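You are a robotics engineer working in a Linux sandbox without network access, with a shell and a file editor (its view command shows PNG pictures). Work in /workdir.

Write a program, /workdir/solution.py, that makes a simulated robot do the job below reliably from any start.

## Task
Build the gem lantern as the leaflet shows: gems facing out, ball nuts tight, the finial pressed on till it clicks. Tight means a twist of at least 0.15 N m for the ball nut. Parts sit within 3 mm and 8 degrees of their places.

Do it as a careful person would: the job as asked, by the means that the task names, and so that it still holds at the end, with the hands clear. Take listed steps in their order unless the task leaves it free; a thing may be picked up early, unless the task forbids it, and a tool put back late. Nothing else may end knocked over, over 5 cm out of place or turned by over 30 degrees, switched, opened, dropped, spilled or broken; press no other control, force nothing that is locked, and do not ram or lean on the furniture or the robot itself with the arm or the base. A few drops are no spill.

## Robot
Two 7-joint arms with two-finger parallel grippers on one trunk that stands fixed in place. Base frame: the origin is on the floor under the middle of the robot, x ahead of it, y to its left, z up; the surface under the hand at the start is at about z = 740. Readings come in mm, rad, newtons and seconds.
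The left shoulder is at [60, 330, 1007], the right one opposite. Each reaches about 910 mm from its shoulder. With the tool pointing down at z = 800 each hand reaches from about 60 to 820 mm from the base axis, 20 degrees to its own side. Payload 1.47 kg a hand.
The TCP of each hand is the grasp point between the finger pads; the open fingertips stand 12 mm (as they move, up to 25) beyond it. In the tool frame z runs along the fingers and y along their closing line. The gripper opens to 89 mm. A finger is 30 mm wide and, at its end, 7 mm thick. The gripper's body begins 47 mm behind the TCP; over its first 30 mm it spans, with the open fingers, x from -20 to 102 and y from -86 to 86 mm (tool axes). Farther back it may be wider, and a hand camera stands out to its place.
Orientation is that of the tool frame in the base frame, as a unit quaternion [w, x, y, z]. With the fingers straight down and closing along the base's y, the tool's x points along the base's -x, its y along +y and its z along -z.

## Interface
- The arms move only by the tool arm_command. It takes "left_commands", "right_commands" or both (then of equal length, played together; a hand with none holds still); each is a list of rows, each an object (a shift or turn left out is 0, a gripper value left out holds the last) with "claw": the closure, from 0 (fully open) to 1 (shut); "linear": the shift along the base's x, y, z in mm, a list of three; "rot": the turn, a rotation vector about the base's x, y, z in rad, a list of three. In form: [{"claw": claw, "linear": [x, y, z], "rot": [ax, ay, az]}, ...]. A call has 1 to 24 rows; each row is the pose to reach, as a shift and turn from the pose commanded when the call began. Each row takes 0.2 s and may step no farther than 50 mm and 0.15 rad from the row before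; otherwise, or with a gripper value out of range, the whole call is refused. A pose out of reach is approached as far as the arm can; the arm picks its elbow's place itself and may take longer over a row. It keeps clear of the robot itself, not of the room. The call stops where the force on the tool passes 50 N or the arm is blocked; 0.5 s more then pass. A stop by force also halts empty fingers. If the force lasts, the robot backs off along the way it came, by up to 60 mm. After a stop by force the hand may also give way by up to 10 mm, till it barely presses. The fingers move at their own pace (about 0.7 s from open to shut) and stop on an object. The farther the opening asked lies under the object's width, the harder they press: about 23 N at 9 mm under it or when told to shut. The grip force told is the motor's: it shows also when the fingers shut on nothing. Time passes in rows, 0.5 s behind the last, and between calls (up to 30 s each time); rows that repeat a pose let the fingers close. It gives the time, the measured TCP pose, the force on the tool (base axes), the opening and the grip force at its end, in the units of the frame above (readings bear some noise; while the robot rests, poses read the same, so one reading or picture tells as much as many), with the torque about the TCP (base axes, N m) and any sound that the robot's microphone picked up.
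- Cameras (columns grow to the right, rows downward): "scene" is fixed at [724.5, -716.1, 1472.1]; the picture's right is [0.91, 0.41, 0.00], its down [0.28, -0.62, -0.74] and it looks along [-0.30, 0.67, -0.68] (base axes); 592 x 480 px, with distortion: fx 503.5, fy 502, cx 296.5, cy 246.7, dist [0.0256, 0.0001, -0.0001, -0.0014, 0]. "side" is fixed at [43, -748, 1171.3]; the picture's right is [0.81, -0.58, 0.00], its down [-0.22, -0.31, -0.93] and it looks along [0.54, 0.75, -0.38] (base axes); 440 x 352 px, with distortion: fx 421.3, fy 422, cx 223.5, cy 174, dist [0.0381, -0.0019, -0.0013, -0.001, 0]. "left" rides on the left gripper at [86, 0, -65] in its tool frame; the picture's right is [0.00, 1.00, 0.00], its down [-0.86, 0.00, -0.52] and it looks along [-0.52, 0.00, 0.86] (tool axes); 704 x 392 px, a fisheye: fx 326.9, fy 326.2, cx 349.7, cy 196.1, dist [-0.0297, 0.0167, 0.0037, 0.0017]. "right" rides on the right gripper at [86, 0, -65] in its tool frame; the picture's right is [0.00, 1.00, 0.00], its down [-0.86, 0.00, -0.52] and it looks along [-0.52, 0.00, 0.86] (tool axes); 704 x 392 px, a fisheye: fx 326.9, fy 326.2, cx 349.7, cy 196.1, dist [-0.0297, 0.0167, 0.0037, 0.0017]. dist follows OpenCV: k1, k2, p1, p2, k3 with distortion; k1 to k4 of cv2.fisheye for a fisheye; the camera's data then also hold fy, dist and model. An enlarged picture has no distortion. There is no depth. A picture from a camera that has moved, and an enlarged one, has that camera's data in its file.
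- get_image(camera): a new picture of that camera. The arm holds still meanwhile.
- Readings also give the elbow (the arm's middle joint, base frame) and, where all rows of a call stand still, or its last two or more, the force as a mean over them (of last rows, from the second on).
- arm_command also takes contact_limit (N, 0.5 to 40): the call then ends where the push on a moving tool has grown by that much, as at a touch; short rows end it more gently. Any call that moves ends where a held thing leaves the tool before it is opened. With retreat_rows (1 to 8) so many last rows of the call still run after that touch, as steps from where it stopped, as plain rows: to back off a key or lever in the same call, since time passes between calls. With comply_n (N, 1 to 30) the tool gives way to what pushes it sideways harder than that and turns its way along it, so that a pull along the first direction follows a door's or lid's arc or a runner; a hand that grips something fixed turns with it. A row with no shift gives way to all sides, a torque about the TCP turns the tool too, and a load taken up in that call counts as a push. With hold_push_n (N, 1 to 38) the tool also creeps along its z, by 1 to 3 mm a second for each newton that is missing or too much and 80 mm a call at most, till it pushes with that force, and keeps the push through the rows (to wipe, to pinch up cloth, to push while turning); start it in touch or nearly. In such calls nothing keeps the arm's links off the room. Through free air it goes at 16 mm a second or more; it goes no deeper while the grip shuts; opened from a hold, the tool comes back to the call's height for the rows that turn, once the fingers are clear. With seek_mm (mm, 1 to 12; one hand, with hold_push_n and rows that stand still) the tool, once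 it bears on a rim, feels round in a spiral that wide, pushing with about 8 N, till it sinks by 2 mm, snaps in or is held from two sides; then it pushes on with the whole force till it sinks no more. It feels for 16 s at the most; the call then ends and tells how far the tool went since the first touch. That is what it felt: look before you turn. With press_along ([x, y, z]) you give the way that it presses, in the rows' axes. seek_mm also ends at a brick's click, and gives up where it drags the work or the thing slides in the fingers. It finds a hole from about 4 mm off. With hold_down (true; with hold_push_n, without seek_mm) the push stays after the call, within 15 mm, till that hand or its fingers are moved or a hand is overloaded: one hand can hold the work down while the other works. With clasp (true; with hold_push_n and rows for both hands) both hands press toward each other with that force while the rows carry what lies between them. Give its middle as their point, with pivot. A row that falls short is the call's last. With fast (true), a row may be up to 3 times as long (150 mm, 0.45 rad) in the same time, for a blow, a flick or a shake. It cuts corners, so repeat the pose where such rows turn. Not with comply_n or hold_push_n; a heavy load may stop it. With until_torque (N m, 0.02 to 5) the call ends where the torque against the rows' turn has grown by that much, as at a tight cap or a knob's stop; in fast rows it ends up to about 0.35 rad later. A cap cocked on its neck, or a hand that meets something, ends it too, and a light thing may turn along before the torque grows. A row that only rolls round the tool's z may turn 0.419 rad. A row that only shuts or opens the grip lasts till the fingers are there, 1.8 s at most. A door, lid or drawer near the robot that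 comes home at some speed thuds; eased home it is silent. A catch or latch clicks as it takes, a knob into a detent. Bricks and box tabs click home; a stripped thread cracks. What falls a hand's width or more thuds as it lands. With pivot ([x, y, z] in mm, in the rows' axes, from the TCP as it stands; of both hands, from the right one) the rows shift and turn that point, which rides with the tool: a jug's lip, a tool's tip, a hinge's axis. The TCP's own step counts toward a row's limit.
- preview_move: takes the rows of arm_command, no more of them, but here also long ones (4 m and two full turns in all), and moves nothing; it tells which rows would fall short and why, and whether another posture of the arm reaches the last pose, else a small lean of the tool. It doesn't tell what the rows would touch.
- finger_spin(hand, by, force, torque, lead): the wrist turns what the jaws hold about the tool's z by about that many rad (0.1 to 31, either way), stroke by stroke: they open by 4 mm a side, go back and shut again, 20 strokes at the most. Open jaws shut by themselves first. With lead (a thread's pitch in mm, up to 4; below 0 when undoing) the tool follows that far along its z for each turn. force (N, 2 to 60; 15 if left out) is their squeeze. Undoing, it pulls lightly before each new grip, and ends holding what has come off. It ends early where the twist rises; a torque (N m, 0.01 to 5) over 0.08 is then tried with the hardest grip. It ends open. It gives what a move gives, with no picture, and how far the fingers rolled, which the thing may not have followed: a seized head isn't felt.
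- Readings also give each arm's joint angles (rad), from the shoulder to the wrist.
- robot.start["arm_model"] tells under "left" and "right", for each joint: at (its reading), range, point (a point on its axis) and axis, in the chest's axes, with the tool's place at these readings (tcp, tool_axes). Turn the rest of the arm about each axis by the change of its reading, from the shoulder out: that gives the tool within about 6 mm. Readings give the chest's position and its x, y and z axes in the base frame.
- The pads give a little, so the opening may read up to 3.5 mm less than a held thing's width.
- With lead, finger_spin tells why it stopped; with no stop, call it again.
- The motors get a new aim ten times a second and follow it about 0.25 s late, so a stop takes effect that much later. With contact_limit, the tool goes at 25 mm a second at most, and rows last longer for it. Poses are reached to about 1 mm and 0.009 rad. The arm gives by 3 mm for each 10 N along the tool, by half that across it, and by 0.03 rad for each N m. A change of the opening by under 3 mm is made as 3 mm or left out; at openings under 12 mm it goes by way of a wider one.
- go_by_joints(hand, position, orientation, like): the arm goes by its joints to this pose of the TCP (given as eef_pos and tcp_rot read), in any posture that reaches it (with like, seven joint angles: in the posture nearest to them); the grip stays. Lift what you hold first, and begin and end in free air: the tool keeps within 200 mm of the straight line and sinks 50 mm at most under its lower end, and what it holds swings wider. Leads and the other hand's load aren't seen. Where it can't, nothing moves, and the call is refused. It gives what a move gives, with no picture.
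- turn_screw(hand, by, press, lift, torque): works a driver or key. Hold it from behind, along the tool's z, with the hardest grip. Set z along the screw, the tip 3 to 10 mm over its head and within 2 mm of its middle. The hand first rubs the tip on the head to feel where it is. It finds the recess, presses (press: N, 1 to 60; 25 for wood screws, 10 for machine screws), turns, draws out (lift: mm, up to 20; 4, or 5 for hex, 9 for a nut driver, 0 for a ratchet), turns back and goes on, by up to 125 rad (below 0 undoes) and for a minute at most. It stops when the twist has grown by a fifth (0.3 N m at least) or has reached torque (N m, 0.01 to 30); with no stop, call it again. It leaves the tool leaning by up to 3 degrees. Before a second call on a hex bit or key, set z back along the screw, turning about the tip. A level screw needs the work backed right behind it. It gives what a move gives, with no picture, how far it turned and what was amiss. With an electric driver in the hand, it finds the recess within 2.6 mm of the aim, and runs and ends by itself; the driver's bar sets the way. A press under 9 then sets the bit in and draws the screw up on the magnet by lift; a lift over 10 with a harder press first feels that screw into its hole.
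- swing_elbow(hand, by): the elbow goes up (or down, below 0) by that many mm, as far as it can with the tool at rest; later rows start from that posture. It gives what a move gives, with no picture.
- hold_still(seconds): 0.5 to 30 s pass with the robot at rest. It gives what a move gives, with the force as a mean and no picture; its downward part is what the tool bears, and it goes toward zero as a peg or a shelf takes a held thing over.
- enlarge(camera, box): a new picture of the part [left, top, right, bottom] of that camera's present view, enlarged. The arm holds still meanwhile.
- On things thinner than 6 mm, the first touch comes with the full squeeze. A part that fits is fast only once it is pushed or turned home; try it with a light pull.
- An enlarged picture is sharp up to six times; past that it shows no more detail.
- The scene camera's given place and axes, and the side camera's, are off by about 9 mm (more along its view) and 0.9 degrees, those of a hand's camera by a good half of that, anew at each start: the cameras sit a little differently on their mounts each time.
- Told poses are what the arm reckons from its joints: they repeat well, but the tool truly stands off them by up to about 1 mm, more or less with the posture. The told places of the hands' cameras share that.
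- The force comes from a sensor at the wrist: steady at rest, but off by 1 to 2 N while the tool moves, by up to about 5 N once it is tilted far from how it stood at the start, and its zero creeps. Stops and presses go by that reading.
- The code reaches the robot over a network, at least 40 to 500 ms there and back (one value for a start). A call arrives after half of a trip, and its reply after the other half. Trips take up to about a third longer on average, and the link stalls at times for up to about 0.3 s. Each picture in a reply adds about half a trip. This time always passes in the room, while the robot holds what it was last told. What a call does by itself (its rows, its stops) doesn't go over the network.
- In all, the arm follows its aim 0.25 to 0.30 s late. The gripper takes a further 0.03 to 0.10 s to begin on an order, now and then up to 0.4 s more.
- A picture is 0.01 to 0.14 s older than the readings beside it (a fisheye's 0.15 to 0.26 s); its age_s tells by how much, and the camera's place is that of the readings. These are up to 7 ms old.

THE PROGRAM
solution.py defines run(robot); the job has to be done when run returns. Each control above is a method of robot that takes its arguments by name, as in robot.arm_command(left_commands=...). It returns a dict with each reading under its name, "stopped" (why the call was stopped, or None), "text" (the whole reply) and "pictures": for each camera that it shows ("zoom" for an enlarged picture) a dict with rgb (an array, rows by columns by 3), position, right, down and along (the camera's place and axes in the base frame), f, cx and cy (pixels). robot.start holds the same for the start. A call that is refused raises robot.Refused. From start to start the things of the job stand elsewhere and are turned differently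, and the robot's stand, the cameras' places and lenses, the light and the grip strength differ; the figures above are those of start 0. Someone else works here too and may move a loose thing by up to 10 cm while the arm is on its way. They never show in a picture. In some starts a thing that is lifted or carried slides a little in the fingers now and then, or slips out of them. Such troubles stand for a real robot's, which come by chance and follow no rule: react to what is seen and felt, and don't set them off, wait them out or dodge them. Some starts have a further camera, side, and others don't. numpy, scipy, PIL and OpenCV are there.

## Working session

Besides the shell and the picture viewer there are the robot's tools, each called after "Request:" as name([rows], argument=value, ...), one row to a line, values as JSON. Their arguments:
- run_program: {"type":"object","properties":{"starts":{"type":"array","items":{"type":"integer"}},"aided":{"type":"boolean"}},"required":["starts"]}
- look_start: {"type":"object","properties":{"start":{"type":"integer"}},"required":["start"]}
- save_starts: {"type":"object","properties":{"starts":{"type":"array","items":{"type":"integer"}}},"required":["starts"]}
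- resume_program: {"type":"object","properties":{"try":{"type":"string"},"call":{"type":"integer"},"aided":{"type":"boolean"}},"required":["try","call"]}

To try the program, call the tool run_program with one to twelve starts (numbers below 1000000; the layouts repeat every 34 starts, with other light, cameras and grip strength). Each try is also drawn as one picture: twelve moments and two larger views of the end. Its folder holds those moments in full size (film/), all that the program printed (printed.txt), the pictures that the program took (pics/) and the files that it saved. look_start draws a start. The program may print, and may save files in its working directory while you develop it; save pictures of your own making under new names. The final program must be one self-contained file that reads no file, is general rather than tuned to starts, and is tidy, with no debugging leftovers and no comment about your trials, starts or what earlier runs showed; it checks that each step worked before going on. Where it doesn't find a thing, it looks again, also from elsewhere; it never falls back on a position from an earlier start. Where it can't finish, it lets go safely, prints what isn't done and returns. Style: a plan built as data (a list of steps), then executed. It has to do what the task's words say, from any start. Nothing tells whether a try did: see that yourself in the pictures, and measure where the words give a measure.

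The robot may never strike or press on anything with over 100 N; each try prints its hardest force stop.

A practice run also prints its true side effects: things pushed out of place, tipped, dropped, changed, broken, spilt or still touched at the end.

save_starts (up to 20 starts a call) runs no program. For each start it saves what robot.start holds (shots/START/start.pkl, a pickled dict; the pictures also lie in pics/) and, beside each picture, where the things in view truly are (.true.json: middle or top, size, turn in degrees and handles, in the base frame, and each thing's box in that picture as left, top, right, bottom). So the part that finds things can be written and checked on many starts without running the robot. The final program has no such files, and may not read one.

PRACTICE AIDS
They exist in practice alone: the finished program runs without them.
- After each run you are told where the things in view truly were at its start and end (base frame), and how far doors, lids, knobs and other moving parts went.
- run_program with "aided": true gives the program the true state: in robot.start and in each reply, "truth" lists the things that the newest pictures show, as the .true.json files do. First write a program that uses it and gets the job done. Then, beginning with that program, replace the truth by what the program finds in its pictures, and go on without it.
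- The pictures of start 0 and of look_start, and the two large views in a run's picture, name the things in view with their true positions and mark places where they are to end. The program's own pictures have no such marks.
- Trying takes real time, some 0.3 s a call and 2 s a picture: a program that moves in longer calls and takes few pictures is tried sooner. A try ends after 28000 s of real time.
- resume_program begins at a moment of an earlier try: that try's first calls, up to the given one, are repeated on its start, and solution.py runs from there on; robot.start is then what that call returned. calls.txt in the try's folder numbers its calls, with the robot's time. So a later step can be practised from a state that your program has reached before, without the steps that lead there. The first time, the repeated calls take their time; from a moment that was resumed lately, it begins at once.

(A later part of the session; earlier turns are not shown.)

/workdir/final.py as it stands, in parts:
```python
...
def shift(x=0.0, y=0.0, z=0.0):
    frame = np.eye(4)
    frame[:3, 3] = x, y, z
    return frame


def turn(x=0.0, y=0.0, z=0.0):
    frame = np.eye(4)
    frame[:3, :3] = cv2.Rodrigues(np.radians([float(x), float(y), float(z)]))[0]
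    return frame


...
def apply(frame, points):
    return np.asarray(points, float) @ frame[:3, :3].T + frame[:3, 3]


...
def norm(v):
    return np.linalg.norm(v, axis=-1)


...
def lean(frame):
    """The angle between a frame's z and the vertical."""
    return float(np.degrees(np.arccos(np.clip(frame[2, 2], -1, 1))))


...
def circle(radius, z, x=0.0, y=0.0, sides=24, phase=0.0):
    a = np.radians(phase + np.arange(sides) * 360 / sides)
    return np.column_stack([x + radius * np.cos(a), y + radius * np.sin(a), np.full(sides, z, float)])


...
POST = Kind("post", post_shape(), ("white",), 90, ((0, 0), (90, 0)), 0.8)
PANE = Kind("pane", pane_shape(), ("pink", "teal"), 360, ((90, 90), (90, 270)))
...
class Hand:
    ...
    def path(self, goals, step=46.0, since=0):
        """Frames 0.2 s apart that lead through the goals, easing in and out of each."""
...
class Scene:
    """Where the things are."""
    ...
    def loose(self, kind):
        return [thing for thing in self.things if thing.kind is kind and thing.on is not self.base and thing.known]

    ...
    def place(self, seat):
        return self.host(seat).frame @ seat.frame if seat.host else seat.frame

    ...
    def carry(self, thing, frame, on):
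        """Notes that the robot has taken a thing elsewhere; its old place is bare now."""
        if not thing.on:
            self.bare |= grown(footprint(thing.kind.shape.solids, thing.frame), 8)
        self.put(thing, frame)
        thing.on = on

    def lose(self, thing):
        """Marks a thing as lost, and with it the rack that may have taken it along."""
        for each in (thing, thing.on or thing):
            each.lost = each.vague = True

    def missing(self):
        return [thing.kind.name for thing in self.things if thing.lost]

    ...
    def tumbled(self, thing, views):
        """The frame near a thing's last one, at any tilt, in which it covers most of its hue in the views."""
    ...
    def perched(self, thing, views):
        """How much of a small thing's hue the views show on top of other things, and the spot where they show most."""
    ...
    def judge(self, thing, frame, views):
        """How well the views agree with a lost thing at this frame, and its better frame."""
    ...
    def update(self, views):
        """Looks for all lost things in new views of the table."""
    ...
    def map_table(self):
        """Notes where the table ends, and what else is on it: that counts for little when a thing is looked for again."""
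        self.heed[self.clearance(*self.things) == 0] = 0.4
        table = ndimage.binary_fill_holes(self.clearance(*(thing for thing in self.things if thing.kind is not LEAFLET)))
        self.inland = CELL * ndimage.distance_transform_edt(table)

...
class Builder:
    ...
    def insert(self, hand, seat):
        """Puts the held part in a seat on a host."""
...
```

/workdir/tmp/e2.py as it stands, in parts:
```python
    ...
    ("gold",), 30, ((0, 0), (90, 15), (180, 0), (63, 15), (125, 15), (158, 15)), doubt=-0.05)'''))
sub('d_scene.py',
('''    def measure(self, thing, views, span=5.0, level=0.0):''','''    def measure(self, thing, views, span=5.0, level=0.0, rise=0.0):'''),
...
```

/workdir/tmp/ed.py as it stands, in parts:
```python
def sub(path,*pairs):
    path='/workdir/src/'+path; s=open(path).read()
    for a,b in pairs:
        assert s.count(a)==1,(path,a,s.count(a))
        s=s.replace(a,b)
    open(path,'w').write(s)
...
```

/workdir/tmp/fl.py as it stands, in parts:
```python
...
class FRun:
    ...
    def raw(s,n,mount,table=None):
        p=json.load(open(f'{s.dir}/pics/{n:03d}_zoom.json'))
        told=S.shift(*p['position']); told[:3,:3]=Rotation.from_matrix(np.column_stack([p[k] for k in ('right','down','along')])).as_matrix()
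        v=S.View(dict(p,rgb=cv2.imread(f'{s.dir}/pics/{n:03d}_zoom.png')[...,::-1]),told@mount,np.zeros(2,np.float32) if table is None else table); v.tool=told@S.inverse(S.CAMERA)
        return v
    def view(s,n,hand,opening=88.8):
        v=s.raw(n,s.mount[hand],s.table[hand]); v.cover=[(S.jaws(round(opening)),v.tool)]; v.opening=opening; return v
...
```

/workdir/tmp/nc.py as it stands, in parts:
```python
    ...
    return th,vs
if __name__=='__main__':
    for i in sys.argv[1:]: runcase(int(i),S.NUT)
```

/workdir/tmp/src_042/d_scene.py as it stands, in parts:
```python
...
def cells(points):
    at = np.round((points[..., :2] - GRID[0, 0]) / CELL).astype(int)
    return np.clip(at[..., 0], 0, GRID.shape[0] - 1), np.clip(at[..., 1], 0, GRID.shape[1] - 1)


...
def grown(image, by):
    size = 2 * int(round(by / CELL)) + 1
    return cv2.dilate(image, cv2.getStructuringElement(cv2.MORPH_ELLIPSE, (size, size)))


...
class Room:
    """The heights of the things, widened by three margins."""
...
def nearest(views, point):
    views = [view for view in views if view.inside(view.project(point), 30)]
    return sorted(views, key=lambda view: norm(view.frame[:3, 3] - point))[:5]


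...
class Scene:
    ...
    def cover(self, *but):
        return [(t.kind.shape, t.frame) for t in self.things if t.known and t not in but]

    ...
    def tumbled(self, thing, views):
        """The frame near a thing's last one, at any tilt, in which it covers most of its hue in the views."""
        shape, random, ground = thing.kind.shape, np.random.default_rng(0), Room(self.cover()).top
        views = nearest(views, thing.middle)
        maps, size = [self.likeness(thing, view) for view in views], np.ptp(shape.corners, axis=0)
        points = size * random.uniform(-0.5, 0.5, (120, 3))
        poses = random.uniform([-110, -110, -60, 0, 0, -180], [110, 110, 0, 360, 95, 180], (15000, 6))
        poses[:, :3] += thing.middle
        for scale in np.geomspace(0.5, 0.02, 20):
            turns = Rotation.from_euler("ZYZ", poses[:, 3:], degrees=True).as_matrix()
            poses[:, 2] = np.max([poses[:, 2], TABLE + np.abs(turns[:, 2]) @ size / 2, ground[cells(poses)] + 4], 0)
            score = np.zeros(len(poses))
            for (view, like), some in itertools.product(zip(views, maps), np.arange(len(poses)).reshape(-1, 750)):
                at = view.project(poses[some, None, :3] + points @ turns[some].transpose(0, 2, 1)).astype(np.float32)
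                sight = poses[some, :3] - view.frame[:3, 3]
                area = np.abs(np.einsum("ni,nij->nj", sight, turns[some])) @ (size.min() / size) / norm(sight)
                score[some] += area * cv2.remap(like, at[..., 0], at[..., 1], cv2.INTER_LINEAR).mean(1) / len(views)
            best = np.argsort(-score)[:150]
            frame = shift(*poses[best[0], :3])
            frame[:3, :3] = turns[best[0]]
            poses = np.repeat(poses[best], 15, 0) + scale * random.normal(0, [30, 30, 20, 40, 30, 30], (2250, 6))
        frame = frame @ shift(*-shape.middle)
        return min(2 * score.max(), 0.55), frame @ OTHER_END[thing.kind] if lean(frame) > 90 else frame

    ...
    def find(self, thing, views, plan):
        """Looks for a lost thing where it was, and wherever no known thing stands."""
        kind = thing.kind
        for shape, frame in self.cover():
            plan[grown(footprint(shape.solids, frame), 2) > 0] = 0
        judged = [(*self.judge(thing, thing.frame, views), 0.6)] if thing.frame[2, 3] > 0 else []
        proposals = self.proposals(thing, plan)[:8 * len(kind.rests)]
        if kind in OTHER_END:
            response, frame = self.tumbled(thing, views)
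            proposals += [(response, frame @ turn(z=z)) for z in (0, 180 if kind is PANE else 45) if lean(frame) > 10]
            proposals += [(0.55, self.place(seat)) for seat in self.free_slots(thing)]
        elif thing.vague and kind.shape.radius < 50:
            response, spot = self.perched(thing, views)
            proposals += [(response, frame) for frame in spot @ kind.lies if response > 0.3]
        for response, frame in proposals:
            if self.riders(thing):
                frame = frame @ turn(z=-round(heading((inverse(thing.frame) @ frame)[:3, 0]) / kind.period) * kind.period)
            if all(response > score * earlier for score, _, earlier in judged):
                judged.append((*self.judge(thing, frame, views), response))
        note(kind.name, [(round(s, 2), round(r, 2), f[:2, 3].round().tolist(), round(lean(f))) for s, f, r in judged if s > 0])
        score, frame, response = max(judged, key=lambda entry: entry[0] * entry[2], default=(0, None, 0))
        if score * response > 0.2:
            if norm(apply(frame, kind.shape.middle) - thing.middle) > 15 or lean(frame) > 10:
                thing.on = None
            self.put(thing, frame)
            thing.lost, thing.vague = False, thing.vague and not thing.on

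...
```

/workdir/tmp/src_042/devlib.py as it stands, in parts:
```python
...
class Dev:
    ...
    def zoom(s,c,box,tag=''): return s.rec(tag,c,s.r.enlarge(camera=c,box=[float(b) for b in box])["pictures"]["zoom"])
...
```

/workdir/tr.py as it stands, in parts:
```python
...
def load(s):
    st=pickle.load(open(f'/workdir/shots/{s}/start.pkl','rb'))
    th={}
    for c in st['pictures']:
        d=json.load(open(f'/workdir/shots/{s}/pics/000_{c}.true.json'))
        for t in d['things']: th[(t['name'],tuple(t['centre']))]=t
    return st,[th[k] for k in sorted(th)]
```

```bash
cd /workdir; head -5 runs/042_start518/calls.txt; wc -l runs/042_start518/calls.txt; ls runs/042_start518/pics/*zoom.png | sed 's/.*\///; s/_zoom.png//' | tr '\n' ' '; cat src/z_rec.py src/y_note.py; cat mont.py; cat tmp/ld.py
```

```text
1 1.0 s arm_command
2 1.9 s arm_command
3 3.5 s swing_elbow
4 8.7 s arm_command
5 12.6 s arm_command
743 runs/042_start518/calls.txt
017 019 020 024 027 031 035 038 046 048 049 053 056 060 064 067 076 080 093 096 106 111 119 120 125 126 137 142 147 158 164 172 177 183 184 189 190 201 205 210 217 218 223 224 236 240 244 252 253 257 258 270 274 279 286 287 291 292 304 308 313 324 328 331 334 337 340 346 350 353 356 359 362 369 372 375 378 381 384 390 394 397 400 403 406 413 416 419 422 425 428 434 438 441 444 447 450 456 459 463 466 469 472 478 481 484 487 490 494 501 504 507 510 513 516 523 526 529 532 535 538 545 548 551 554 557 560 566 569 572 575 579 582 588 591 594 597 600 603 610 613 616 619 622 625 631 634 637 640 643 647 653 656 659 662 665 668 675 678 681 684 687 690 696 699 702 705 708 711 718 721 724 727 730 733 740 743 746 749 752 755 762 765 768 771 774 777 783 786 789 792 795 798 

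import pickle as _pickle, time as _time, base64 as _b64, zlib as _zlib, traceback as _tb
class _Rec:
    def __init__(s,robot):
        s._r=robot; s.start=robot.start; s.Refused=robot.Refused; s.log=[('start',{},s._strip(robot.start))]
    def _strip(s,r):
        r=dict(r); r['pictures']={c:{k:(v if k!='rgb' else v.shape) for k,v in p.items()} for c,p in (r.get('pictures') or {}).items()}; return r
    def __getattr__(s,name):
        def f(**kw):
            try: r=getattr(s._r,name)(**kw)
            except s._r.Refused as e: s.log.append((name,kw,str(e))); raise
            s.log.append((name,kw,s._strip(r))); return r
        return f
def _state(b):
    T=b.scene.things; g=lambda q:q and (b.hands.index(q.hand),T.index(q.thing),q.in_hand.copy(),q.width)
    return dict(things=[(t.kind.name,t.frame.copy(),T.index(t.on) if t.on else None,t.lost,t.hue) for t in T],vague=[t.vague for t in T],bare=np.packbits(b.scene.bare),
        hands=[(h.mount.copy(),h.table.copy(),g(h.grasp)) for h in b.hands],parallax=b.parallax.copy(),latest=g(b.latest))
def _restore(b,st):
    T=b.scene.things; g=lambda q:q and Grasp(b.hands[q[0]],T[q[1]],q[2],q[3])
    for t,(n,f,on,lost,hue) in zip(T,st['things']): t.frame=f.copy(); t.on=None if on is None else T[on]; t.lost=lost; t.hue=hue
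    for t,v in zip(T,st.get('vague') or [t.kind is FINIAL and not t.on for t in T]): t.vague=v
    b.scene.bare=np.unpackbits(st['bare'])[:b.scene.bare.size].reshape(b.scene.bare.shape)
    for h,(m,tb,q) in zip(b.hands,st['hands']): h.mount=m; h.table[:]=tb; h.calibrated=True; h.grasp=g(q)
    b.parallax=st['parallax']; b.latest=g(st.get('latest'))
_run=run; _carry=carry_out; _STEPS=[]; _RESUME=None; _FIRST=0
def carry_out(builder,name,action,arguments):
    _STEPS.append((len(builder.hands[0].robot.log)-1,_state(builder),_FIRST+len(_STEPS))); note('STEP',_STEPS[-1][2],_STEPS[-1][0],action.__name__,round(_time.process_time()))
    return _carry(builder,name,action,arguments)
def run(robot):
    global _FIRST
    r=_Rec(robot)
    if _RESUME:
        _FIRST,last,start,st=_pickle.loads(_zlib.decompress(_b64.b64decode(_RESUME)))
        r.start={**start,**robot.start,'pictures':{c:dict(p,rgb=np.zeros(p['rgb'],np.uint8)) for c,p in start['pictures'].items()}}
        r.log[0]=('start',{},r._strip(r.start))
        PLAN[:]=PLAN[_FIRST:last]; init=Builder.__init__
        def again(b,robot): init(b,robot); _restore(b,st)
        Builder.__init__=again
    try: _run(r)
    except Exception: note('CRASH',_tb.format_exc()); raise
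    finally:
        _pickle.dump(r.log,open('rec.pkl','wb')); _pickle.dump(_STEPS,open('steps.pkl','wb'))
        if 'NOTE' in globals(): open('notes.txt','w').write('\n'.join(NOTE)+'\n')


NOTE = []
def note(*a):
    np.set_printoptions(precision=2, suppress=True, linewidth=200)
    NOTE.append(' '.join(str(round(float(v),2)) if isinstance(v,(float,np.floating)) else str(v) for v in a).replace('np.float64','').replace('np.float32',''))
_DBG=[0]
def debug(sights,x):
    ims={}
    for s in sights:
        im=ims.setdefault(id(s.view),s.view.rgb[...,::-1].copy())
        for p in s.sample(x)[1]: cv2.circle(im,(int(round(p[0]*16)),int(round(p[1]*16))),12,(0,0,255),-1,cv2.LINE_AA,4)
    _DBG[0]+=1; NOTE[-1]+=' d%03d'%_DBG[0]
    cv2.imwrite('d%03d.jpg'%_DBG[0],np.hstack([cv2.resize(m,(704*m.shape[1]//m.shape[0],704)) for m in ims.values()]))
#!/usr/bin/env python3
import cv2,sys,numpy as np,os
# usage: mont.py out cols cell files...
out,cols,cell=sys.argv[1],int(sys.argv[2]),int(sys.argv[3]); ims=[]
for f in sys.argv[4:]:
    im=cv2.imread(f); s=cell/max(im.shape[:2]); im=cv2.resize(im,None,fx=s,fy=s,interpolation=cv2.INTER_AREA if s<1 else cv2.INTER_CUBIC)
    cv2.putText(im,os.path.basename(f)[:-4],(4,16),0,0.55,(0,255,255),1); ims.append(im)
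rows=[]
for i in range(0,len(ims),cols):
    r=ims[i:i+cols]; H=max(m.shape[0] for m in r); row=np.zeros((H,cols*cell,3),np.uint8)
    for j,m in enumerate(r): row[:m.shape[0],j*cell:j*cell+m.shape[1]]=m[:,:cell]
    rows.append(row)
cv2.imwrite(out,np.vstack(rows))
import sys,pickle,glob,numpy as np
sys.path.insert(0,'/workdir')
import solution as S, dbg
def scene(st):
    sc=S.Scene([np.array([60,330,1007.]),np.array([60,-330,1007.])])
    for t,(n,f,on,lost,hue) in zip(sc.things,st['things']):
        assert t.kind.name==n; t.frame=f.copy(); t.on=None if on is None else sc.things[on]; t.lost=lost; t.hue=hue
    sc.bare=np.unpackbits(st['bare'])[:sc.bare.size].reshape(sc.bare.shape)
    return sc
def view(d):
    v=S.View(dict(rgb=d['rgb'],f=d['f'],cx=d['centre'][0]+.5,cy=d['centre'][1]+.5),d['frame'],d['table']); v.tool=d['tool']; v.cover=[(S.jaws(round(d['opening'])),v.tool)]; return v
def cap(run): return pickle.load(open(glob.glob(f'/workdir/runs/{run}')[0]+'/cap.pkl','rb'))
from scipy.spatial.transform import Rotation
import cv2
class Run:
    def __init__(s,run):
        s.dir=glob.glob(f'/workdir/runs/{run}')[0]; s.log=pickle.load(open(s.dir+'/rec.pkl','rb')); s.steps=pickle.load(open(s.dir+'/steps.pkl','rb'))
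        files=sorted(glob.glob(s.dir+'/pics/*zoom.png'),key=lambda f:int(f.split('/')[-1].split('_')[0]))
        s.looks=[i for i,(n,k,r) in enumerate(s.log) if n=='enlarge' and not isinstance(r,str)]
        s.file=dict(zip(s.looks,files[-len(s.looks):]))
    def step(s,k): return [(c,st) for c,st,i in s.steps if i==k][0]
    def view(s,i):
        name=s.log[i][1]['camera']; p=s.log[i][2]['pictures']['zoom']; mount,table,_=s.steps[-1][1]['hands'][name=='right']
        told=S.shift(*p['position']); told[:3,:3]=Rotation.from_matrix(np.column_stack([p[k] for k in ('right','down','along')])).as_matrix()
        op=next(s.log[j][2][name+'_gripper_width'] for j in range(i,-1,-1) if isinstance(s.log[j][2],dict) and name+'_gripper_width' in s.log[j][2])
        v=S.View(dict(p,rgb=cv2.imread(s.file[i])[...,::-1]),told@mount,table); v.tool=told@S.inverse(S.CAMERA); v.cover=[(S.jaws(round(op)),v.tool)]; v.name=name
        return v
def drop(path):
    d=pickle.load(open(glob.glob('/workdir/runs/'+path)[0],'rb')); sc=scene(d['state']); vs=[]
    for png,f,c,frame,table,tool in d['views']:
        v=S.View(dict(rgb=cv2.imdecode(png,1),f=f,cx=c[0]+.5,cy=c[1]+.5),frame,table); v.tool=tool; v.cover=[(S.jaws(89),tool)]; vs.append(v)
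    return sc,vs,sc.things[d['extra']['thing']],d['extra']
def crop(v,p,r=90,size=380):
    c=v.project(np.array([p],float))[0]; k=v.f*r/np.linalg.norm(v.frame[:3,3]-p)
    M=np.array([[size/2/k,0,size/2-c[0]*size/2/k],[0,size/2/k,size/2-c[1]*size/2/k]])
    return cv2.warpAffine(v.rgb[...,::-1],M,(size,size),flags=cv2.INTER_CUBIC)
def near(vs,p,n=4):
    return sorted([v for v in vs if v.inside(v.project(np.array([p],float)),20)[0]],key=lambda v:np.linalg.norm(v.frame[:3,3]-p))[:n]
```

```bash
cd /workdir; P=runs/042_start518/pics; python3 mont.py tmp/m.png 3 520 $P/304_zoom.png $P/308_zoom.png $P/313_zoom.png $P/324_zoom.png $P/328_zoom.png $P/331_zoom.png $P/369_zoom.png $P/372_zoom.png $P/413_zoom.png; sed -n 270,300p runs/042_start518/calls.txt
```

```text
270 507.7 s arm_command
271 510.8 s arm_command
272 512.0 s hold_still
273 512.3 s enlarge
274 513.7 s arm_command
275 515.0 s arm_command
276 516.8 s arm_command
277 518.0 s hold_still
278 520.9 s arm_command
279 526.0 s arm_command
280 531.4 s arm_command
281 533.0 s arm_command
282 535.1 s arm_command
283 536.3 s hold_still
284 536.5 s enlarge
285 538.6 s arm_command
286 539.9 s hold_still
287 540.1 s enlarge
288 542.2 s arm_command
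289 543.4 s hold_still
290 543.6 s enlarge
291 546.3 s arm_command
292 547.5 s hold_still
293 547.7 s enlarge
294 549.6 s arm_command
295 550.9 s hold_still
296 551.1 s enlarge
297 553.3 s arm_command
298 554.5 s hold_still
299 554.7 s enlarge
300 556.3 s swing_elbow
```

View /workdir/tmp/m.png

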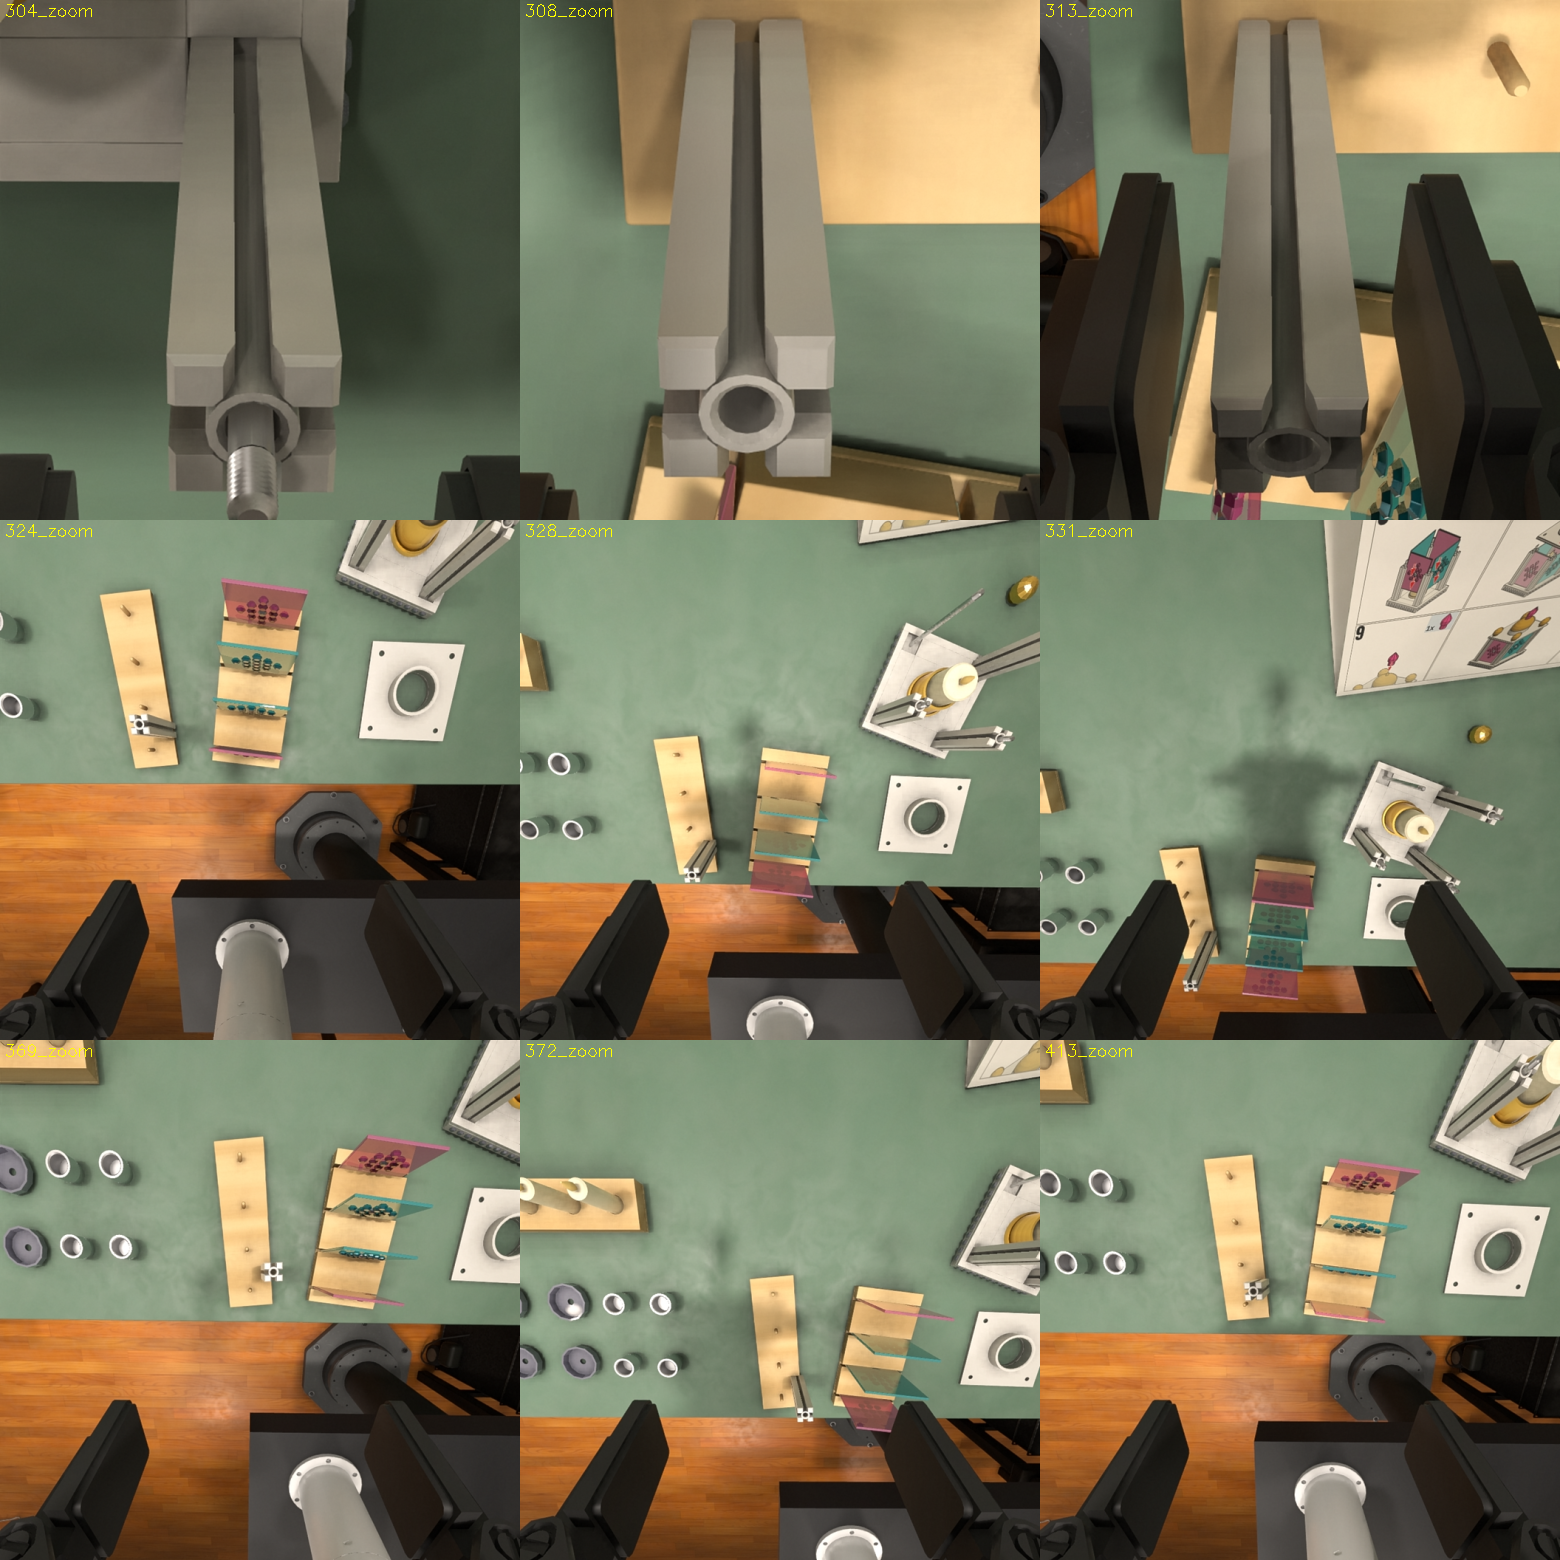

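```bash
cd /workdir; ./mk.sh; cat src/a_geom.py | sed -n 95,330p; cat > tmp/p518.py <<'E'
from fl import *
import pickle
np.set_printoptions(precision=1,suppress=True,linewidth=200)
R=FRun('042_start518'); ns=R.ns
sc=S.Scene([np.array([60,330,1007.]),np.array([60,-330,1007.])])
sc.update([R.view(n,'left') for n in ns[2:8]]+[R.view(n,'right') for n in ns[10:16]]); print(sc.missing()); sc.map_table()
for t in sc.things: print(t.kind.name,t.middle)
things=[(t.kind.name,t.frame.copy(),sc.things.index(t.on) if t.on else None,t.lost,t.hue) for t in sc.things]
pickle.dump((R.mount,R.table,things,sc.bare,sc.heed,sc.inland),open('p518.pkl','wb'))
E
cd tmp; time python3 p518.py
```

```text
class Shape:
    """Convex solids, with wires for further lines on them such as the rims of holes."""

    def __init__(self, solids, wires=()):
        self.solids = list(solids)
        self.wires = [np.stack([w, np.roll(w, 1, 0)], 1) for w in wires]
        self.corners = np.vstack([s.corners for s in self.solids])
        self.middle = (self.corners.min(0) + self.corners.max(0)) / 2
        self.radius = norm(self.corners - self.middle).max()

    def hides(self, points, eye, grow=-0.05):
        hidden = np.zeros(len(points), bool)
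        rays = points - eye
        near = norm(np.cross(rays, self.middle - eye)) < (self.radius + 1) * norm(rays)
        if near.any():
            hidden[near] = np.any([solid.hides(points[near], eye, grow) for solid in self.solids], 0)
        return hidden

    def outline(self, eye, count=400):
        """Evenly spread points on the lines that show from the eye, and the lines' directions."""
        ends = np.vstack([s.edges(eye) for s in self.solids] + self.wires)
        length = norm(ends[:, 1] - ends[:, 0])
        total = np.cumsum(length)
        at = (np.arange(count) + 0.5) * total[-1] / count
        k = np.searchsorted(total, at)
        along = (ends[k, 1] - ends[k, 0]) / length[k, None]
        points = ends[k, 1] - along * (total[k] - at)[:, None]
        shown = ~self.hides(points, eye)
        return points[shown], along[shown]

    def skin(self):
        """Points all over the solids' surfaces."""
        points = []
        for solid in self.solids:
            axes = [np.linspace(a, b, int((b - a) / 6) + 2) for a, b in zip(solid.corners.min(0), solid.corners.max(0))]
            grid = np.stack(np.meshgrid(*axes), -1).reshape(-1, 3)
            depth = (grid @ solid.planes[:, :3].T + solid.planes[:, 3]).max(1)
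            points += [grid[(depth > -5) & (depth < 0.01)], solid.corners]
            points += [np.linspace(a, b, int(norm(b - a) / 5) + 2) for a, b in solid.ends if norm(b - a) > 8]
        return np.vstack(points)


def circle(radius, z, x=0.0, y=0.0, sides=24, phase=0.0):
    a = np.radians(phase + np.arange(sides) * 360 / sides)
    return np.column_stack([x + radius * np.cos(a), y + radius * np.sin(a), np.full(sides, z, float)])


def square(half, z, x=0.0, y=0.0):
    return circle(half * 2 ** 0.5, z, x, y, 4, 45)


def block(xs, ys, zs, creases=True):
    return Convex(list(itertools.product(xs, ys, zs)), creases)


def lathe(profile, x=0.0, y=0.0, sides=24, phase=0.0, creases=True):
    return Convex(np.vstack([circle(r, z, x, y, sides, phase) for r, z in profile]), creases)


# ---------------------------------------------------------------- pictures

class View:
    """A picture without distortion, and the frame of its camera."""

    def __init__(self, picture, frame, table):
        self.rgb = np.ascontiguousarray(picture["rgb"])
        self.f, self.centre = picture["f"], np.array([picture["cx"], picture["cy"]]) - 0.5
        self.frame = frame
        self.size = np.array(self.rgb.shape[1::-1])
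        self.table = table
        self.cover = []

    def chroma(self):
        """Red and blue over green at each pixel, as logarithms."""
        red, green, blue = cv2.split(np.log(cv2.GaussianBlur(self.rgb.astype(np.float32), (0, 0), 1) + 6))
        return np.dstack([red - green, blue - green])

    def pixels(self, points):
        """Where points, given in the camera's frame, lie in the picture."""
        return self.centre + self.f * points[..., :2] / np.maximum(points[..., 2:], 1e-3)

    def project(self, points):
        return self.pixels(apply(inverse(self.frame), points))

    def inside(self, pixels, margin=0.0):
        return np.all((pixels >= margin) & (pixels <= self.size - 1 - margin), -1)

    def hues(self, points):
        """The colours at a grid of points, against the table's; not a number outside the picture."""
        at = self.project(points).astype(np.float32)
        return cv2.remap(self.chroma(), at[..., 0], at[..., 1], cv2.INTER_LINEAR, borderValue=[np.nan] * 2) - self.table

    def glares(self, points):
        column, row = np.clip(self.project(points), 0, self.size - 1).astype(int).T
        return self.rgb[row, column, :2].min(1) > 245

    def shows(self, points, cover=()):
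        shown = self.inside(self.project(points), 5)
        for shape, frame in [*self.cover, *cover]:
            shown &= ~shape.hides(apply(inverse(frame), points), apply(inverse(frame), self.frame[:3, 3]))
        return shown

    @functools.lru_cache(maxsize=6)
    def tensor(self, blur, shade):
        """The products of the colours' slopes at each pixel; shade weighs the slope of brightness."""
        smooth = cv2.GaussianBlur(self.rgb.astype(np.float32), (0, 0), blur) + 6
        level = cv2.GaussianBlur(smooth, (0, 0), 2 * blur + 2)
        slopes = []
        for dx, dy in ((1, 0), (0, 1)):
            slope = cv2.Sobel(smooth, cv2.CV_32F, dx, dy, scale=(blur + 1) * 2.5 / 8) / level
            slopes.append(slope - (1 - shade) * slope.mean(2, keepdims=True))
        gx, gy = slopes
        return np.dstack([(gx * gx).sum(2), (gx * gy).sum(2), (gy * gy).sum(2)])

    def contrast(self, pixels, normals, blur, shade):
        """The step of colour across the normals."""
        at = pixels.astype(np.float32)
        t = cv2.remap(self.tensor(blur, shade), at[..., 0], at[..., 1], cv2.INTER_LINEAR)
        nx, ny = normals[..., 0], normals[..., 1]
        across = t[..., 0] * nx * nx + 2 * t[..., 1] * nx * ny + t[..., 2] * ny * ny
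        along = t[..., 0] + t[..., 2] - across
        return np.sqrt(np.maximum(across - 2 * along, 0))


@dataclass
class Sighting:
    """A shape in a view. Parameters give its frame (place) and, if it is fitted too, the camera's."""
    view: View
    shape: Shape
    place: callable
    cover: list = field(default_factory=list)
    camera: callable = None
    shade: float = 0.25
    count: int = 400

    def to_camera(self, x):
        return inverse(self.camera(x) if self.camera else self.view.frame) @ self.place(x)

    def sample(self, x):
        """The outline's points that nothing covers, their pixels, normals and pixels per mm."""
        frame = self.to_camera(x)
        eye = inverse(frame)[:3, 3]
        points, along = self.shape.outline(eye, self.count)
        for shape, where in self.view.cover + self.cover:
            into = inverse(where) @ self.place(x)
            shown = ~shape.hides(apply(into, points), apply(into, eye), 0.8)
            points, along = points[shown], along[shown]
        seen = apply(frame, points)
        pixels = self.view.pixels(seen)
        tangent = self.view.pixels(apply(frame, points + 0.1 * along)) - pixels
        scale = self.view.f / np.maximum(seen[:, 2], 1)
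        keep = self.view.inside(pixels, 5) & (norm(tangent) > 0.015 * scale)
        normals = np.column_stack([tangent[:, 1], -tangent[:, 0]])[keep] / norm(tangent[keep])[:, None]
        return points[keep], pixels[keep], normals, scale[keep]

    def strength(self, x):
        """The typical step of colour along the outline."""
        _, pixels, normals, _ = self.sample(x)
        line = pixels[:, None] + np.arange(-2, 3)[:, None] * normals[:, None]
        return np.median(self.view.contrast(line, normals[:, None], 1.2, self.shade).max(1)) if len(line) else 0.0

    def slopes(self, x, points, which):
        """How the points' pixels move with some of the parameters."""
        here = self.view.pixels(apply(self.to_camera(x), points))
        return np.stack([(self.view.pixels(apply(self.to_camera(x + step), points)) - here) / 0.01
                         for step in 0.01 * np.eye(len(x))[which]], -1)


def search(sightings, x, *ranges):
    """The parameters that put most of the outlines on steps of colour, on a grid around x.

    Each range is (parameter, span, step); the first two have to be shifts.
    """
    which = [k for k, _, _ in ranges]
    axes = [np.arange(-round(span / step), round(span / step) + 1) * step for _, span, step in ranges]
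    near, units = np.array(list(itertools.product(*axes[:2]))), np.eye(len(x))[which]
    best = (-1.0, x)
    for rest in itertools.product(*axes[2:]):
        centre = x + np.array(rest) @ units[2:]
        score, count = np.zeros(len(near)), 1
        for sighting in sightings:
            points, pixels, normals, scale = (a[::2] for a in sighting.sample(centre))
            if len(points):
                shifted = pixels + np.einsum("pij,hj->hpi", sighting.slopes(centre, points, which[:2]), near)
                blur = float(np.clip(round(0.5 * ranges[0][2] * scale.mean()), 1, 6))
                step = sighting.view.contrast(shifted, normals, blur, sighting.shade)
                score += (step / (step + 0.12)).sum(1)
                count += len(points)
        score *= (1 - 0.02 * (norm(near) / ranges[0][1]) ** 2) / count
        if score.max() > best[0]:
            best = (score.max(), centre + near[score.argmax()] @ units[:2])
    return best[1]


def fit(sightings, x, spread, reaches=(1.6, 1.0, 0.6, 0.4, 0.4)):
    """Draws the outlines onto the nearest steps of colour; also tells the share that found one.

    spread tells how far each parameter may be off; 0 holds it fixed.
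    """
    x, spread = np.array(x, float), np.array(spread, float)
    prior, share, free = x.copy(), 0.0, np.nonzero(spread)[0]
    for reach in reaches:
        normal = np.diag(spread[free] ** -2)
        pull = normal @ (prior - x)[free]
        met, count = 0, 0
        for sighting in sightings:
            points, pixels, normals, scale = sighting.sample(x)
            if not len(points):
                continue
            width = max(reach * scale.mean(), 2.0)
            offsets = np.linspace(-1.5, 1.5, 2 * int(2 * width) + 3) * width
            line = pixels[:, None] + offsets[:, None] * normals[:, None]
            step = sighting.view.contrast(line, normals[:, None], 1.2, sighting.shade)
            left, mid, right = step[:, :-2], step[:, 1:-1], step[:, 2:]
            worth = (mid > left) * (mid >= right) * mid / (mid + 0.15) * np.exp(-0.5 * (offsets[1:-1] / width) ** 2)
            k = worth.argmax(1)
            a, b, c = (m[np.arange(len(k)), k] for m in (left, mid, right))
            miss = offsets[k + 1] + (offsets[1] - offsets[0]) * 0.5 * (c - a) / np.maximum(2 * b - a - c, 1e-6)
            found = (worth.max(1) > 0) & (b > 0.035)
            miss = np.where(found, miss, 0)
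            weight = found * b / (b + 0.1) / (1 + (2 * miss / width) ** 2) / (0.5 * scale) ** 2
            rows = np.einsum("pi,pij->pj", normals, sighting.slopes(x, points, free))
            normal += rows.T @ (rows * weight[:, None])
            pull += rows.T @ (weight * miss)
            met += np.sum(found & (np.abs(miss) < np.maximum(0.45 * scale, 1.2)))
            count += len(points)
        x[free] += np.linalg.solve(normal, pull)
        share = met / max(count, 30)
    return x, share

left [-3.6  2.8  5.   0.1  0.1 -0.1] 0.74
right [ -2.5   6.5 -13.9   0.    0.    0.2] 0.75
[]
leaflet [890.85  54.47 877.6 ]
post rack [476.96 469.68 746.  ]
pane rack [468.72 329.16 749.  ]
top [468.14 126.31 749.5 ]
base [627.95 155.34 805.4 ]
dome [ 731.31 -198.98  761.5 ]
holder [ 656.75 -106.27  756.  ]
candle [ 756.1  -268.96  778.5 ]
finial [ 429.34 -275.82  749.52]
nut [ 461.73 -177.28  752.5 ]
nut [ 595.43 -253.6   752.5 ]
nut [736.71 -76.59 752.5 ]
nut [740.97  59.52 752.5 ]
post [554.66 476.56 802.  ]
post [502.86 471.97 802.  ]
post [451.06 467.39 802.  ]
post [399.26 462.8  802.  ]
pane [538.74 320.92 793.5 ]
pane [491.07 326.53 793.5 ]
pane [443.4  332.13 793.5 ]
pane [395.72 337.74 793.5 ]
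real	0m30.746s
user	0m30.753s
sys	0m0.357s
```

```bash
cd /workdir/tmp; cat > q518.py <<'E'
from fl import *
import pickle,time
np.set_printoptions(precision=1,suppress=True,linewidth=200)
R=FRun.__new__(FRun); R.dir='/workdir/runs/042_start518'; R.ns=sorted(int(f.split('/')[-1].split('_')[0]) for f in glob.glob(R.dir+'/pics/*zoom.png'))
R.mount,R.table,things,bare,heed,inland=pickle.load(open('p518.pkl','rb'))
def state():
    sc=S.Scene([np.array([60,330,1007.]),np.array([60,-330,1007.])])
    for t,(n,f,on,lost,hue) in zip(sc.things,things): t.frame=f.copy(); t.on=None if on is None else sc.things[on]; t.lost=lost; t.hue=hue; t.vague=False
    sc.bare,sc.heed,sc.inland=bare.copy(),heed,inland
    posts=sc.loose(S.POST)
    for t,seat in zip([sc.loose(S.HOLDER)[0],sc.loose(S.CANDLE)[0]],S.SEATS): sc.carry(t,sc.place(seat),sc.base)
    free=[s for s in S.SEATS if s.kind is S.POST and np.linalg.norm(sc.place(s)[:2,3]-[681,185])>20]
    for t,seat in zip(posts,free): sc.carry(t,sc.place(seat),sc.base)
    sc.lose(posts[3]); return sc,posts[3]
k=R.ns.index(324)
def survey(i): ns=R.ns[k+12*i:k+12*i+12]; return [R.view(n,'left') for n in ns[:6]]+[R.view(n,'right') for n in ns[6:]]
if __name__=='__main__':
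  for i in range(4):
    sc,post=state(); vs=survey(i); S.NOTE.clear(); t0=time.process_time(); sc.update(vs); print(S.NOTE,sc.missing(),post.middle,round(S.lean(post.frame)),round(time.process_time()-t0))
    if post.lost:
        r,f=sc.tumbled(post,vs); print(' tumbled',r,S.apply(f,S.POST.shape.middle),S.lean(f))
        r,f=sc.perched(post,vs); print(' perched',r,f[:3,3])
        for d in (0,4,8): print(' true',d,sc.judge(post,S.shift(422+d,440,752)@S.turn(z=3+3*d),vs)[0])
E
python3 q518.py
```

```text
['post rack [((0.61), 0.6, [475.0, 470.0], 0), ((0.61), (0.94), [475.0, 470.0], 0)]', 'post [((0.23), 0.6, [397.0, 457.0], 0)]'] ['post'] [397.69 463.04 802.  ] 0 10
 tumbled 0.55 [423.01 438.68 801.49] 5.209856567588462
 perched 0.3668391602113843 [462. 326. 758.]
 true 0 0.7440627018862506
 true 4 0.7440206099152941
 true 8 0.5896927016645327
['post rack [((0.74), 0.6, [476.0, 470.0], 0), ((0.74), (0.96), [476.0, 470.0], 0)]', 'post [((0.24), 0.55, [217.0, 227.0], 90), ((0.26), 0.55, [210.0, 228.0], 90)]'] ['post'] [398.04 463.53 802.  ] 0 9
 tumbled 0.55 [216.94 275.48 749.46] 89.9689360191305
 perched 0.3822869285941124 [394. 306. 841.]
 true 0 0.6858613085028179
 true 4 0.6417953116066323
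 true 8 0.5390526964375616
['post rack [((0.68), 0.6, [476.0, 470.0], 0), ((0.68), (0.96), [476.0, 470.0], 0)]', 'post [((0.14), (0.36), [950.0, 269.0], 0), ((0.11), (0.35), [968.0, 179.0], 90), ((0.07), (0.31), [974.0, 138.0], 90), ((0.1), (0.31), [982.0, 104.0], 90), ((0.17), (0.31), [902.0, -163.0], 0)]'] ['post'] [398.11 463.2  802.  ] 0 9
 tumbled 0.55 [418.92 439.28 796.35] 7.117514248680383
 perched 0.3380858184148868 [464. 316. 758.]
 true 0 0.7350160656431807
 true 4 0.7319008008456729
 true 8 0.6697093928125134
['post rack [((0.6), 0.6, [475.0, 470.0], 0), ((0.6), (0.94), [475.0, 470.0], 0)]', 'post [((0.24), 0.6, [396.0, 458.0], 0)]'] ['post'] [397.67 463.17 802.  ] 0 10
 tumbled 0.55 [422.63 438.68 801.9 ] 4.903289985182086
 perched 0.36418991163372993 [462. 328. 758.]
 true 0 0.7455953700149381
 true 4 0.7424800371911218
 true 8 0.5773499583358739
```

```bash
cd /workdir/tmp; cat ed.py; python3 - <<'E'
from ed import sub
sub('d_scene.py',('''            proposals += [(response, frame @ turn(z=z)) for z in (0, 180 if kind is PANE else 45) if lean(frame) > 10]
''','''            proposals += [(response, frame @ turn(z=z)) for z in (0, 180 if kind is PANE else 45) if lean(frame) > 10]
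            if kind is POST and lean(frame) < 20:
                middle = apply(frame, kind.shape.middle)
                ground = Room(self.cover()).top[cells(middle + circle(4, 0))].max()
                proposals += [(response, shift(*middle[:2], ground) @ turn(z=z)) for z in (0, 30, 60)]
'''))
E
cd ..; ./mk.sh; cd tmp; sed -i 's/for i in range(4)/for i in range(8)/' q518.py; python3 q518.py
```

```text
def sub(path,*pairs):
    path='/workdir/src/'+path; s=open(path).read()
    for a,b in pairs:
        assert s.count(a)==1,(path,a,s.count(a))
        s=s.replace(a,b)
    open(path,'w').write(s)
def fn(path,start,end,new):
    """replace from start marker up to (not including) end marker"""
    path='/workdir/src/'+path; s=open(path).read()
    assert s.count(start)==1,(start,s.count(start))
    i=s.index(start); j=s.index(end,i+len(start)) if end else len(s)
    open(path,'w').write(s[:i]+new+s[j:])
['post rack [((0.61), 0.6, [475.0, 470.0], 0), ((0.61), (0.94), [475.0, 470.0], 0)]', 'post [((0.23), 0.6, [397.0, 457.0], 0), ((0.74), 0.55, [423.0, 440.0], 0), ((0.65), 0.55, [422.0, 440.0], 0), ((0.69), 0.55, [422.0, 443.0], 0)]'] [] [422.78 439.8  802.  ] 0 13
['post rack [((0.74), 0.6, [476.0, 470.0], 0), ((0.74), (0.96), [476.0, 470.0], 0)]', 'post [((0.24), 0.55, [217.0, 227.0], 90), ((0.26), 0.55, [210.0, 228.0], 90)]'] ['post'] [398.04 463.53 802.  ] 0 12
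 tumbled 0.55 [216.94 275.48 749.46] 89.9689360191305
 perched 0.3822869285941124 [394. 306. 841.]
 true 0 0.6858613085028179
 true 4 0.6417953116066323
 true 8 0.5390526964375616
['post rack [((0.68), 0.6, [476.0, 470.0], 0), ((0.68), (0.96), [476.0, 470.0], 0)]', 'post [((0.14), (0.36), [950.0, 269.0], 0), ((0.11), (0.35), [968.0, 179.0], 90), ((0.07), (0.31), [974.0, 138.0], 90), ((0.1), (0.31), [982.0, 104.0], 90), ((0.17), (0.31), [902.0, -163.0], 0), ((0.73), 0.55, [423.0, 440.0], 0), ((0.69), 0.55, [422.0, 440.0], 0), ((0.68), 0.55, [423.0, 440.0], 0)]'] [] [422.59 439.95 802.  ] 0 12
['post rack [((0.6), 0.6, [475.0, 470.0], 0), ((0.6), (0.94), [475.0, 470.0], 0)]', 'post [((0.24), 0.6, [396.0, 458.0], 0), ((0.75), 0.55, [423.0, 440.0], 0), ((0.64), 0.55, [422.0, 441.0], 0), ((0.62), 0.55, [423.0, 441.0], 0)]'] [] [422.94 439.62 802.  ] 0 12
['post rack [((0.74), 0.6, [476.0, 470.0], 0), ((0.74), (0.96), [476.0, 470.0], 0)]', 'post [((0.23), 0.55, [217.0, 225.0], 90), ((0.29), 0.55, [214.0, 225.0], 90)]'] ['post'] [398.22 463.45 802.  ] 0 12
 tumbled 0.55 [216.32 278.99 749.07] 89.92844011385272
 perched 0.3820541501045227 [394. 320. 841.]
 true 0 0.6631121642969985
 true 4 0.6691155948287308
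 true 8 0.5483701900317847
['post rack [((0.67), 0.6, [476.0, 470.0], 0), ((0.67), (0.95), [476.0, 470.0], 0)]', 'post [((0.13), (0.36), [957.0, 270.0], 0), ((0.09), (0.35), [967.0, 178.0], 90), ((0.07), (0.31), [974.0, 140.0], 90), ((0.17), (0.31), [963.0, 101.0], 90), ((0.76), 0.55, [423.0, 440.0], 0), ((0.61), 0.55, [423.0, 440.0], 0), ((0.64), 0.55, [418.0, 442.0], 0)]'] [] [422.67 439.89 802.  ] 0 13
['post rack [((0.61), 0.6, [475.0, 470.0], 0), ((0.61), (0.93), [475.0, 470.0], 0)]', 'post [((0.21), 0.6, [401.0, 461.0], 0), ((0.75), 0.55, [423.0, 440.0], 0), ((0.67), 0.55, [422.0, 441.0], 0), ((0.66), 0.55, [422.0, 442.0], 0)]'] [] [422.74 439.82 802.  ] 0 12
['post rack [((0.74), 0.6, [476.0, 470.0], 0), ((0.74), (0.96), [476.0, 470.0], 0)]', 'post [((0.19), 0.55, [215.0, 342.0], 90), ((0.25), 0.55, [215.0, 342.0], 90)]'] ['post'] [398.06 463.29 802.  ] 0 13
 tumbled 0.55 [211.26 292.73 749.28] 89.74122756612591
 perched 0.37140242755413055 [394. 306. 841.]
 true 0 0.6703945924414493
 true 4 0.6794699011680144
 true 8 0.5465780753364441
```

```bash
cd /workdir/tmp; python3 - <<'E'
from ed import sub
sub('d_scene.py',('''        views = nearest(views, thing.middle)
        maps, size''','''        views, over_table = nearest(views, thing.middle), grown(self.inland, 30) > 0
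        maps, size'''),
('''            best = np.argsort(-score)[:150]
''','''            best = np.argsort(np.where(over_table[cells(poses)], -score, np.inf))[:150]
'''))
E
cd ..; ./mk.sh; cd tmp; sed -i 's/for i in range(8)/for i in range(3)/' q518.py; python3 q518.py; cat ../res.py; grep -n "enlarge" ../runs/042_start518/calls.txt | sed -n 55,66p; python3 -c "
import sys; sys.path.insert(0,'.')
from q518 import R
print(R.ns.index(313),R.ns.index(324))"; sed -n 262,284p ../runs/042_start518/calls.txt
```

```text
['post rack [((0.61), 0.6, [475.0, 470.0], 0), ((0.61), (0.94), [475.0, 470.0], 0)]', 'post [((0.23), 0.6, [397.0, 457.0], 0), ((0.74), 0.55, [423.0, 440.0], 0), ((0.67), 0.55, [422.0, 441.0], 0), ((0.63), 0.55, [425.0, 441.0], 0)]'] [] [422.79 439.8  802.  ] 0 10
['post rack [((0.74), 0.6, [476.0, 470.0], 0), ((0.74), (0.96), [476.0, 470.0], 0)]', 'post [((0.66), 0.55, [423.0, 440.0], 0), ((0.55), 0.55, [423.0, 440.0], 0), ((0.44), 0.55, [420.0, 444.0], 0)]'] [] [422.99 440.14 802.  ] 0 9
['post rack [((0.68), 0.6, [476.0, 470.0], 0), ((0.68), (0.96), [476.0, 470.0], 0)]', 'post [((0.14), (0.36), [950.0, 269.0], 0), ((0.11), (0.35), [968.0, 179.0], 90), ((0.07), (0.31), [974.0, 138.0], 90), ((0.1), (0.31), [982.0, 104.0], 90), ((0.17), (0.31), [902.0, -163.0], 0), ((0.73), 0.55, [423.0, 440.0], 0), ((0.69), 0.55, [422.0, 440.0], 0), ((0.68), 0.55, [423.0, 440.0], 0)]'] [] [422.59 439.95 802.  ] 0 10
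# res.py run step [last] [as_step]: appends the state before that step to solution.py; prints the call to resume at
import sys,pickle,glob,zlib,base64,os
d=glob.glob('/workdir/runs/'+sys.argv[1])[0]; k=int(sys.argv[2]); last=int(sys.argv[3]) if len(sys.argv)>3 else 99
if os.path.exists(d+'/steps.pkl'): call,st=[(c,s) for c,s,i in pickle.load(open(d+'/steps.pkl','rb')) if i==k][0]
else: call,st=pickle.load(open(d+'/cap.pkl','rb'))['steps'][k]
start=pickle.load(open(d+'/rec.pkl','rb'))[0][2]
first=int(sys.argv[4]) if len(sys.argv)>4 else k
open('/workdir/solution.py','a').write('\n_RESUME=%r\n'%base64.b64encode(zlib.compress(pickle.dumps((first,last,start,st)))))
print(os.path.basename(d),'call',call+len(open(d+'/calls.txt').readlines())-len(pickle.load(open(d+'/rec.pkl','rb')))+1)
248:248 470.9 s enlarge
249:249 471.2 s enlarge
253:253 476.7 s enlarge
254:254 477.0 s enlarge
265:265 498.3 s enlarge
269:269 506.4 s enlarge
273:273 512.3 s enlarge
284:284 536.5 s enlarge
287:287 540.1 s enlarge
290:290 543.6 s enlarge
293:293 547.7 s enlarge
296:296 551.1 s enlarge
60 61
262 495.5 s arm_command
263 496.9 s arm_command
264 498.1 s hold_still
265 498.3 s enlarge
266 500.6 s arm_command
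267 504.9 s arm_command
268 506.1 s hold_still
269 506.4 s enlarge
270 507.7 s arm_command
271 510.8 s arm_command
272 512.0 s hold_still
273 512.3 s enlarge
274 513.7 s arm_command
275 515.0 s arm_command
276 516.8 s arm_command
277 518.0 s hold_still
278 520.9 s arm_command
279 526.0 s arm_command
280 531.4 s arm_command
281 533.0 s arm_command
282 535.1 s arm_command
283 536.3 s hold_still
284 536.5 s enlarge
```

Request:
save_starts(starts=[518])

```text
shots/518: start.pkl, pics/000_scene.true.json, pics/000_right.true.json, pics/000_left.true.json, pics/000_side.true.json
```

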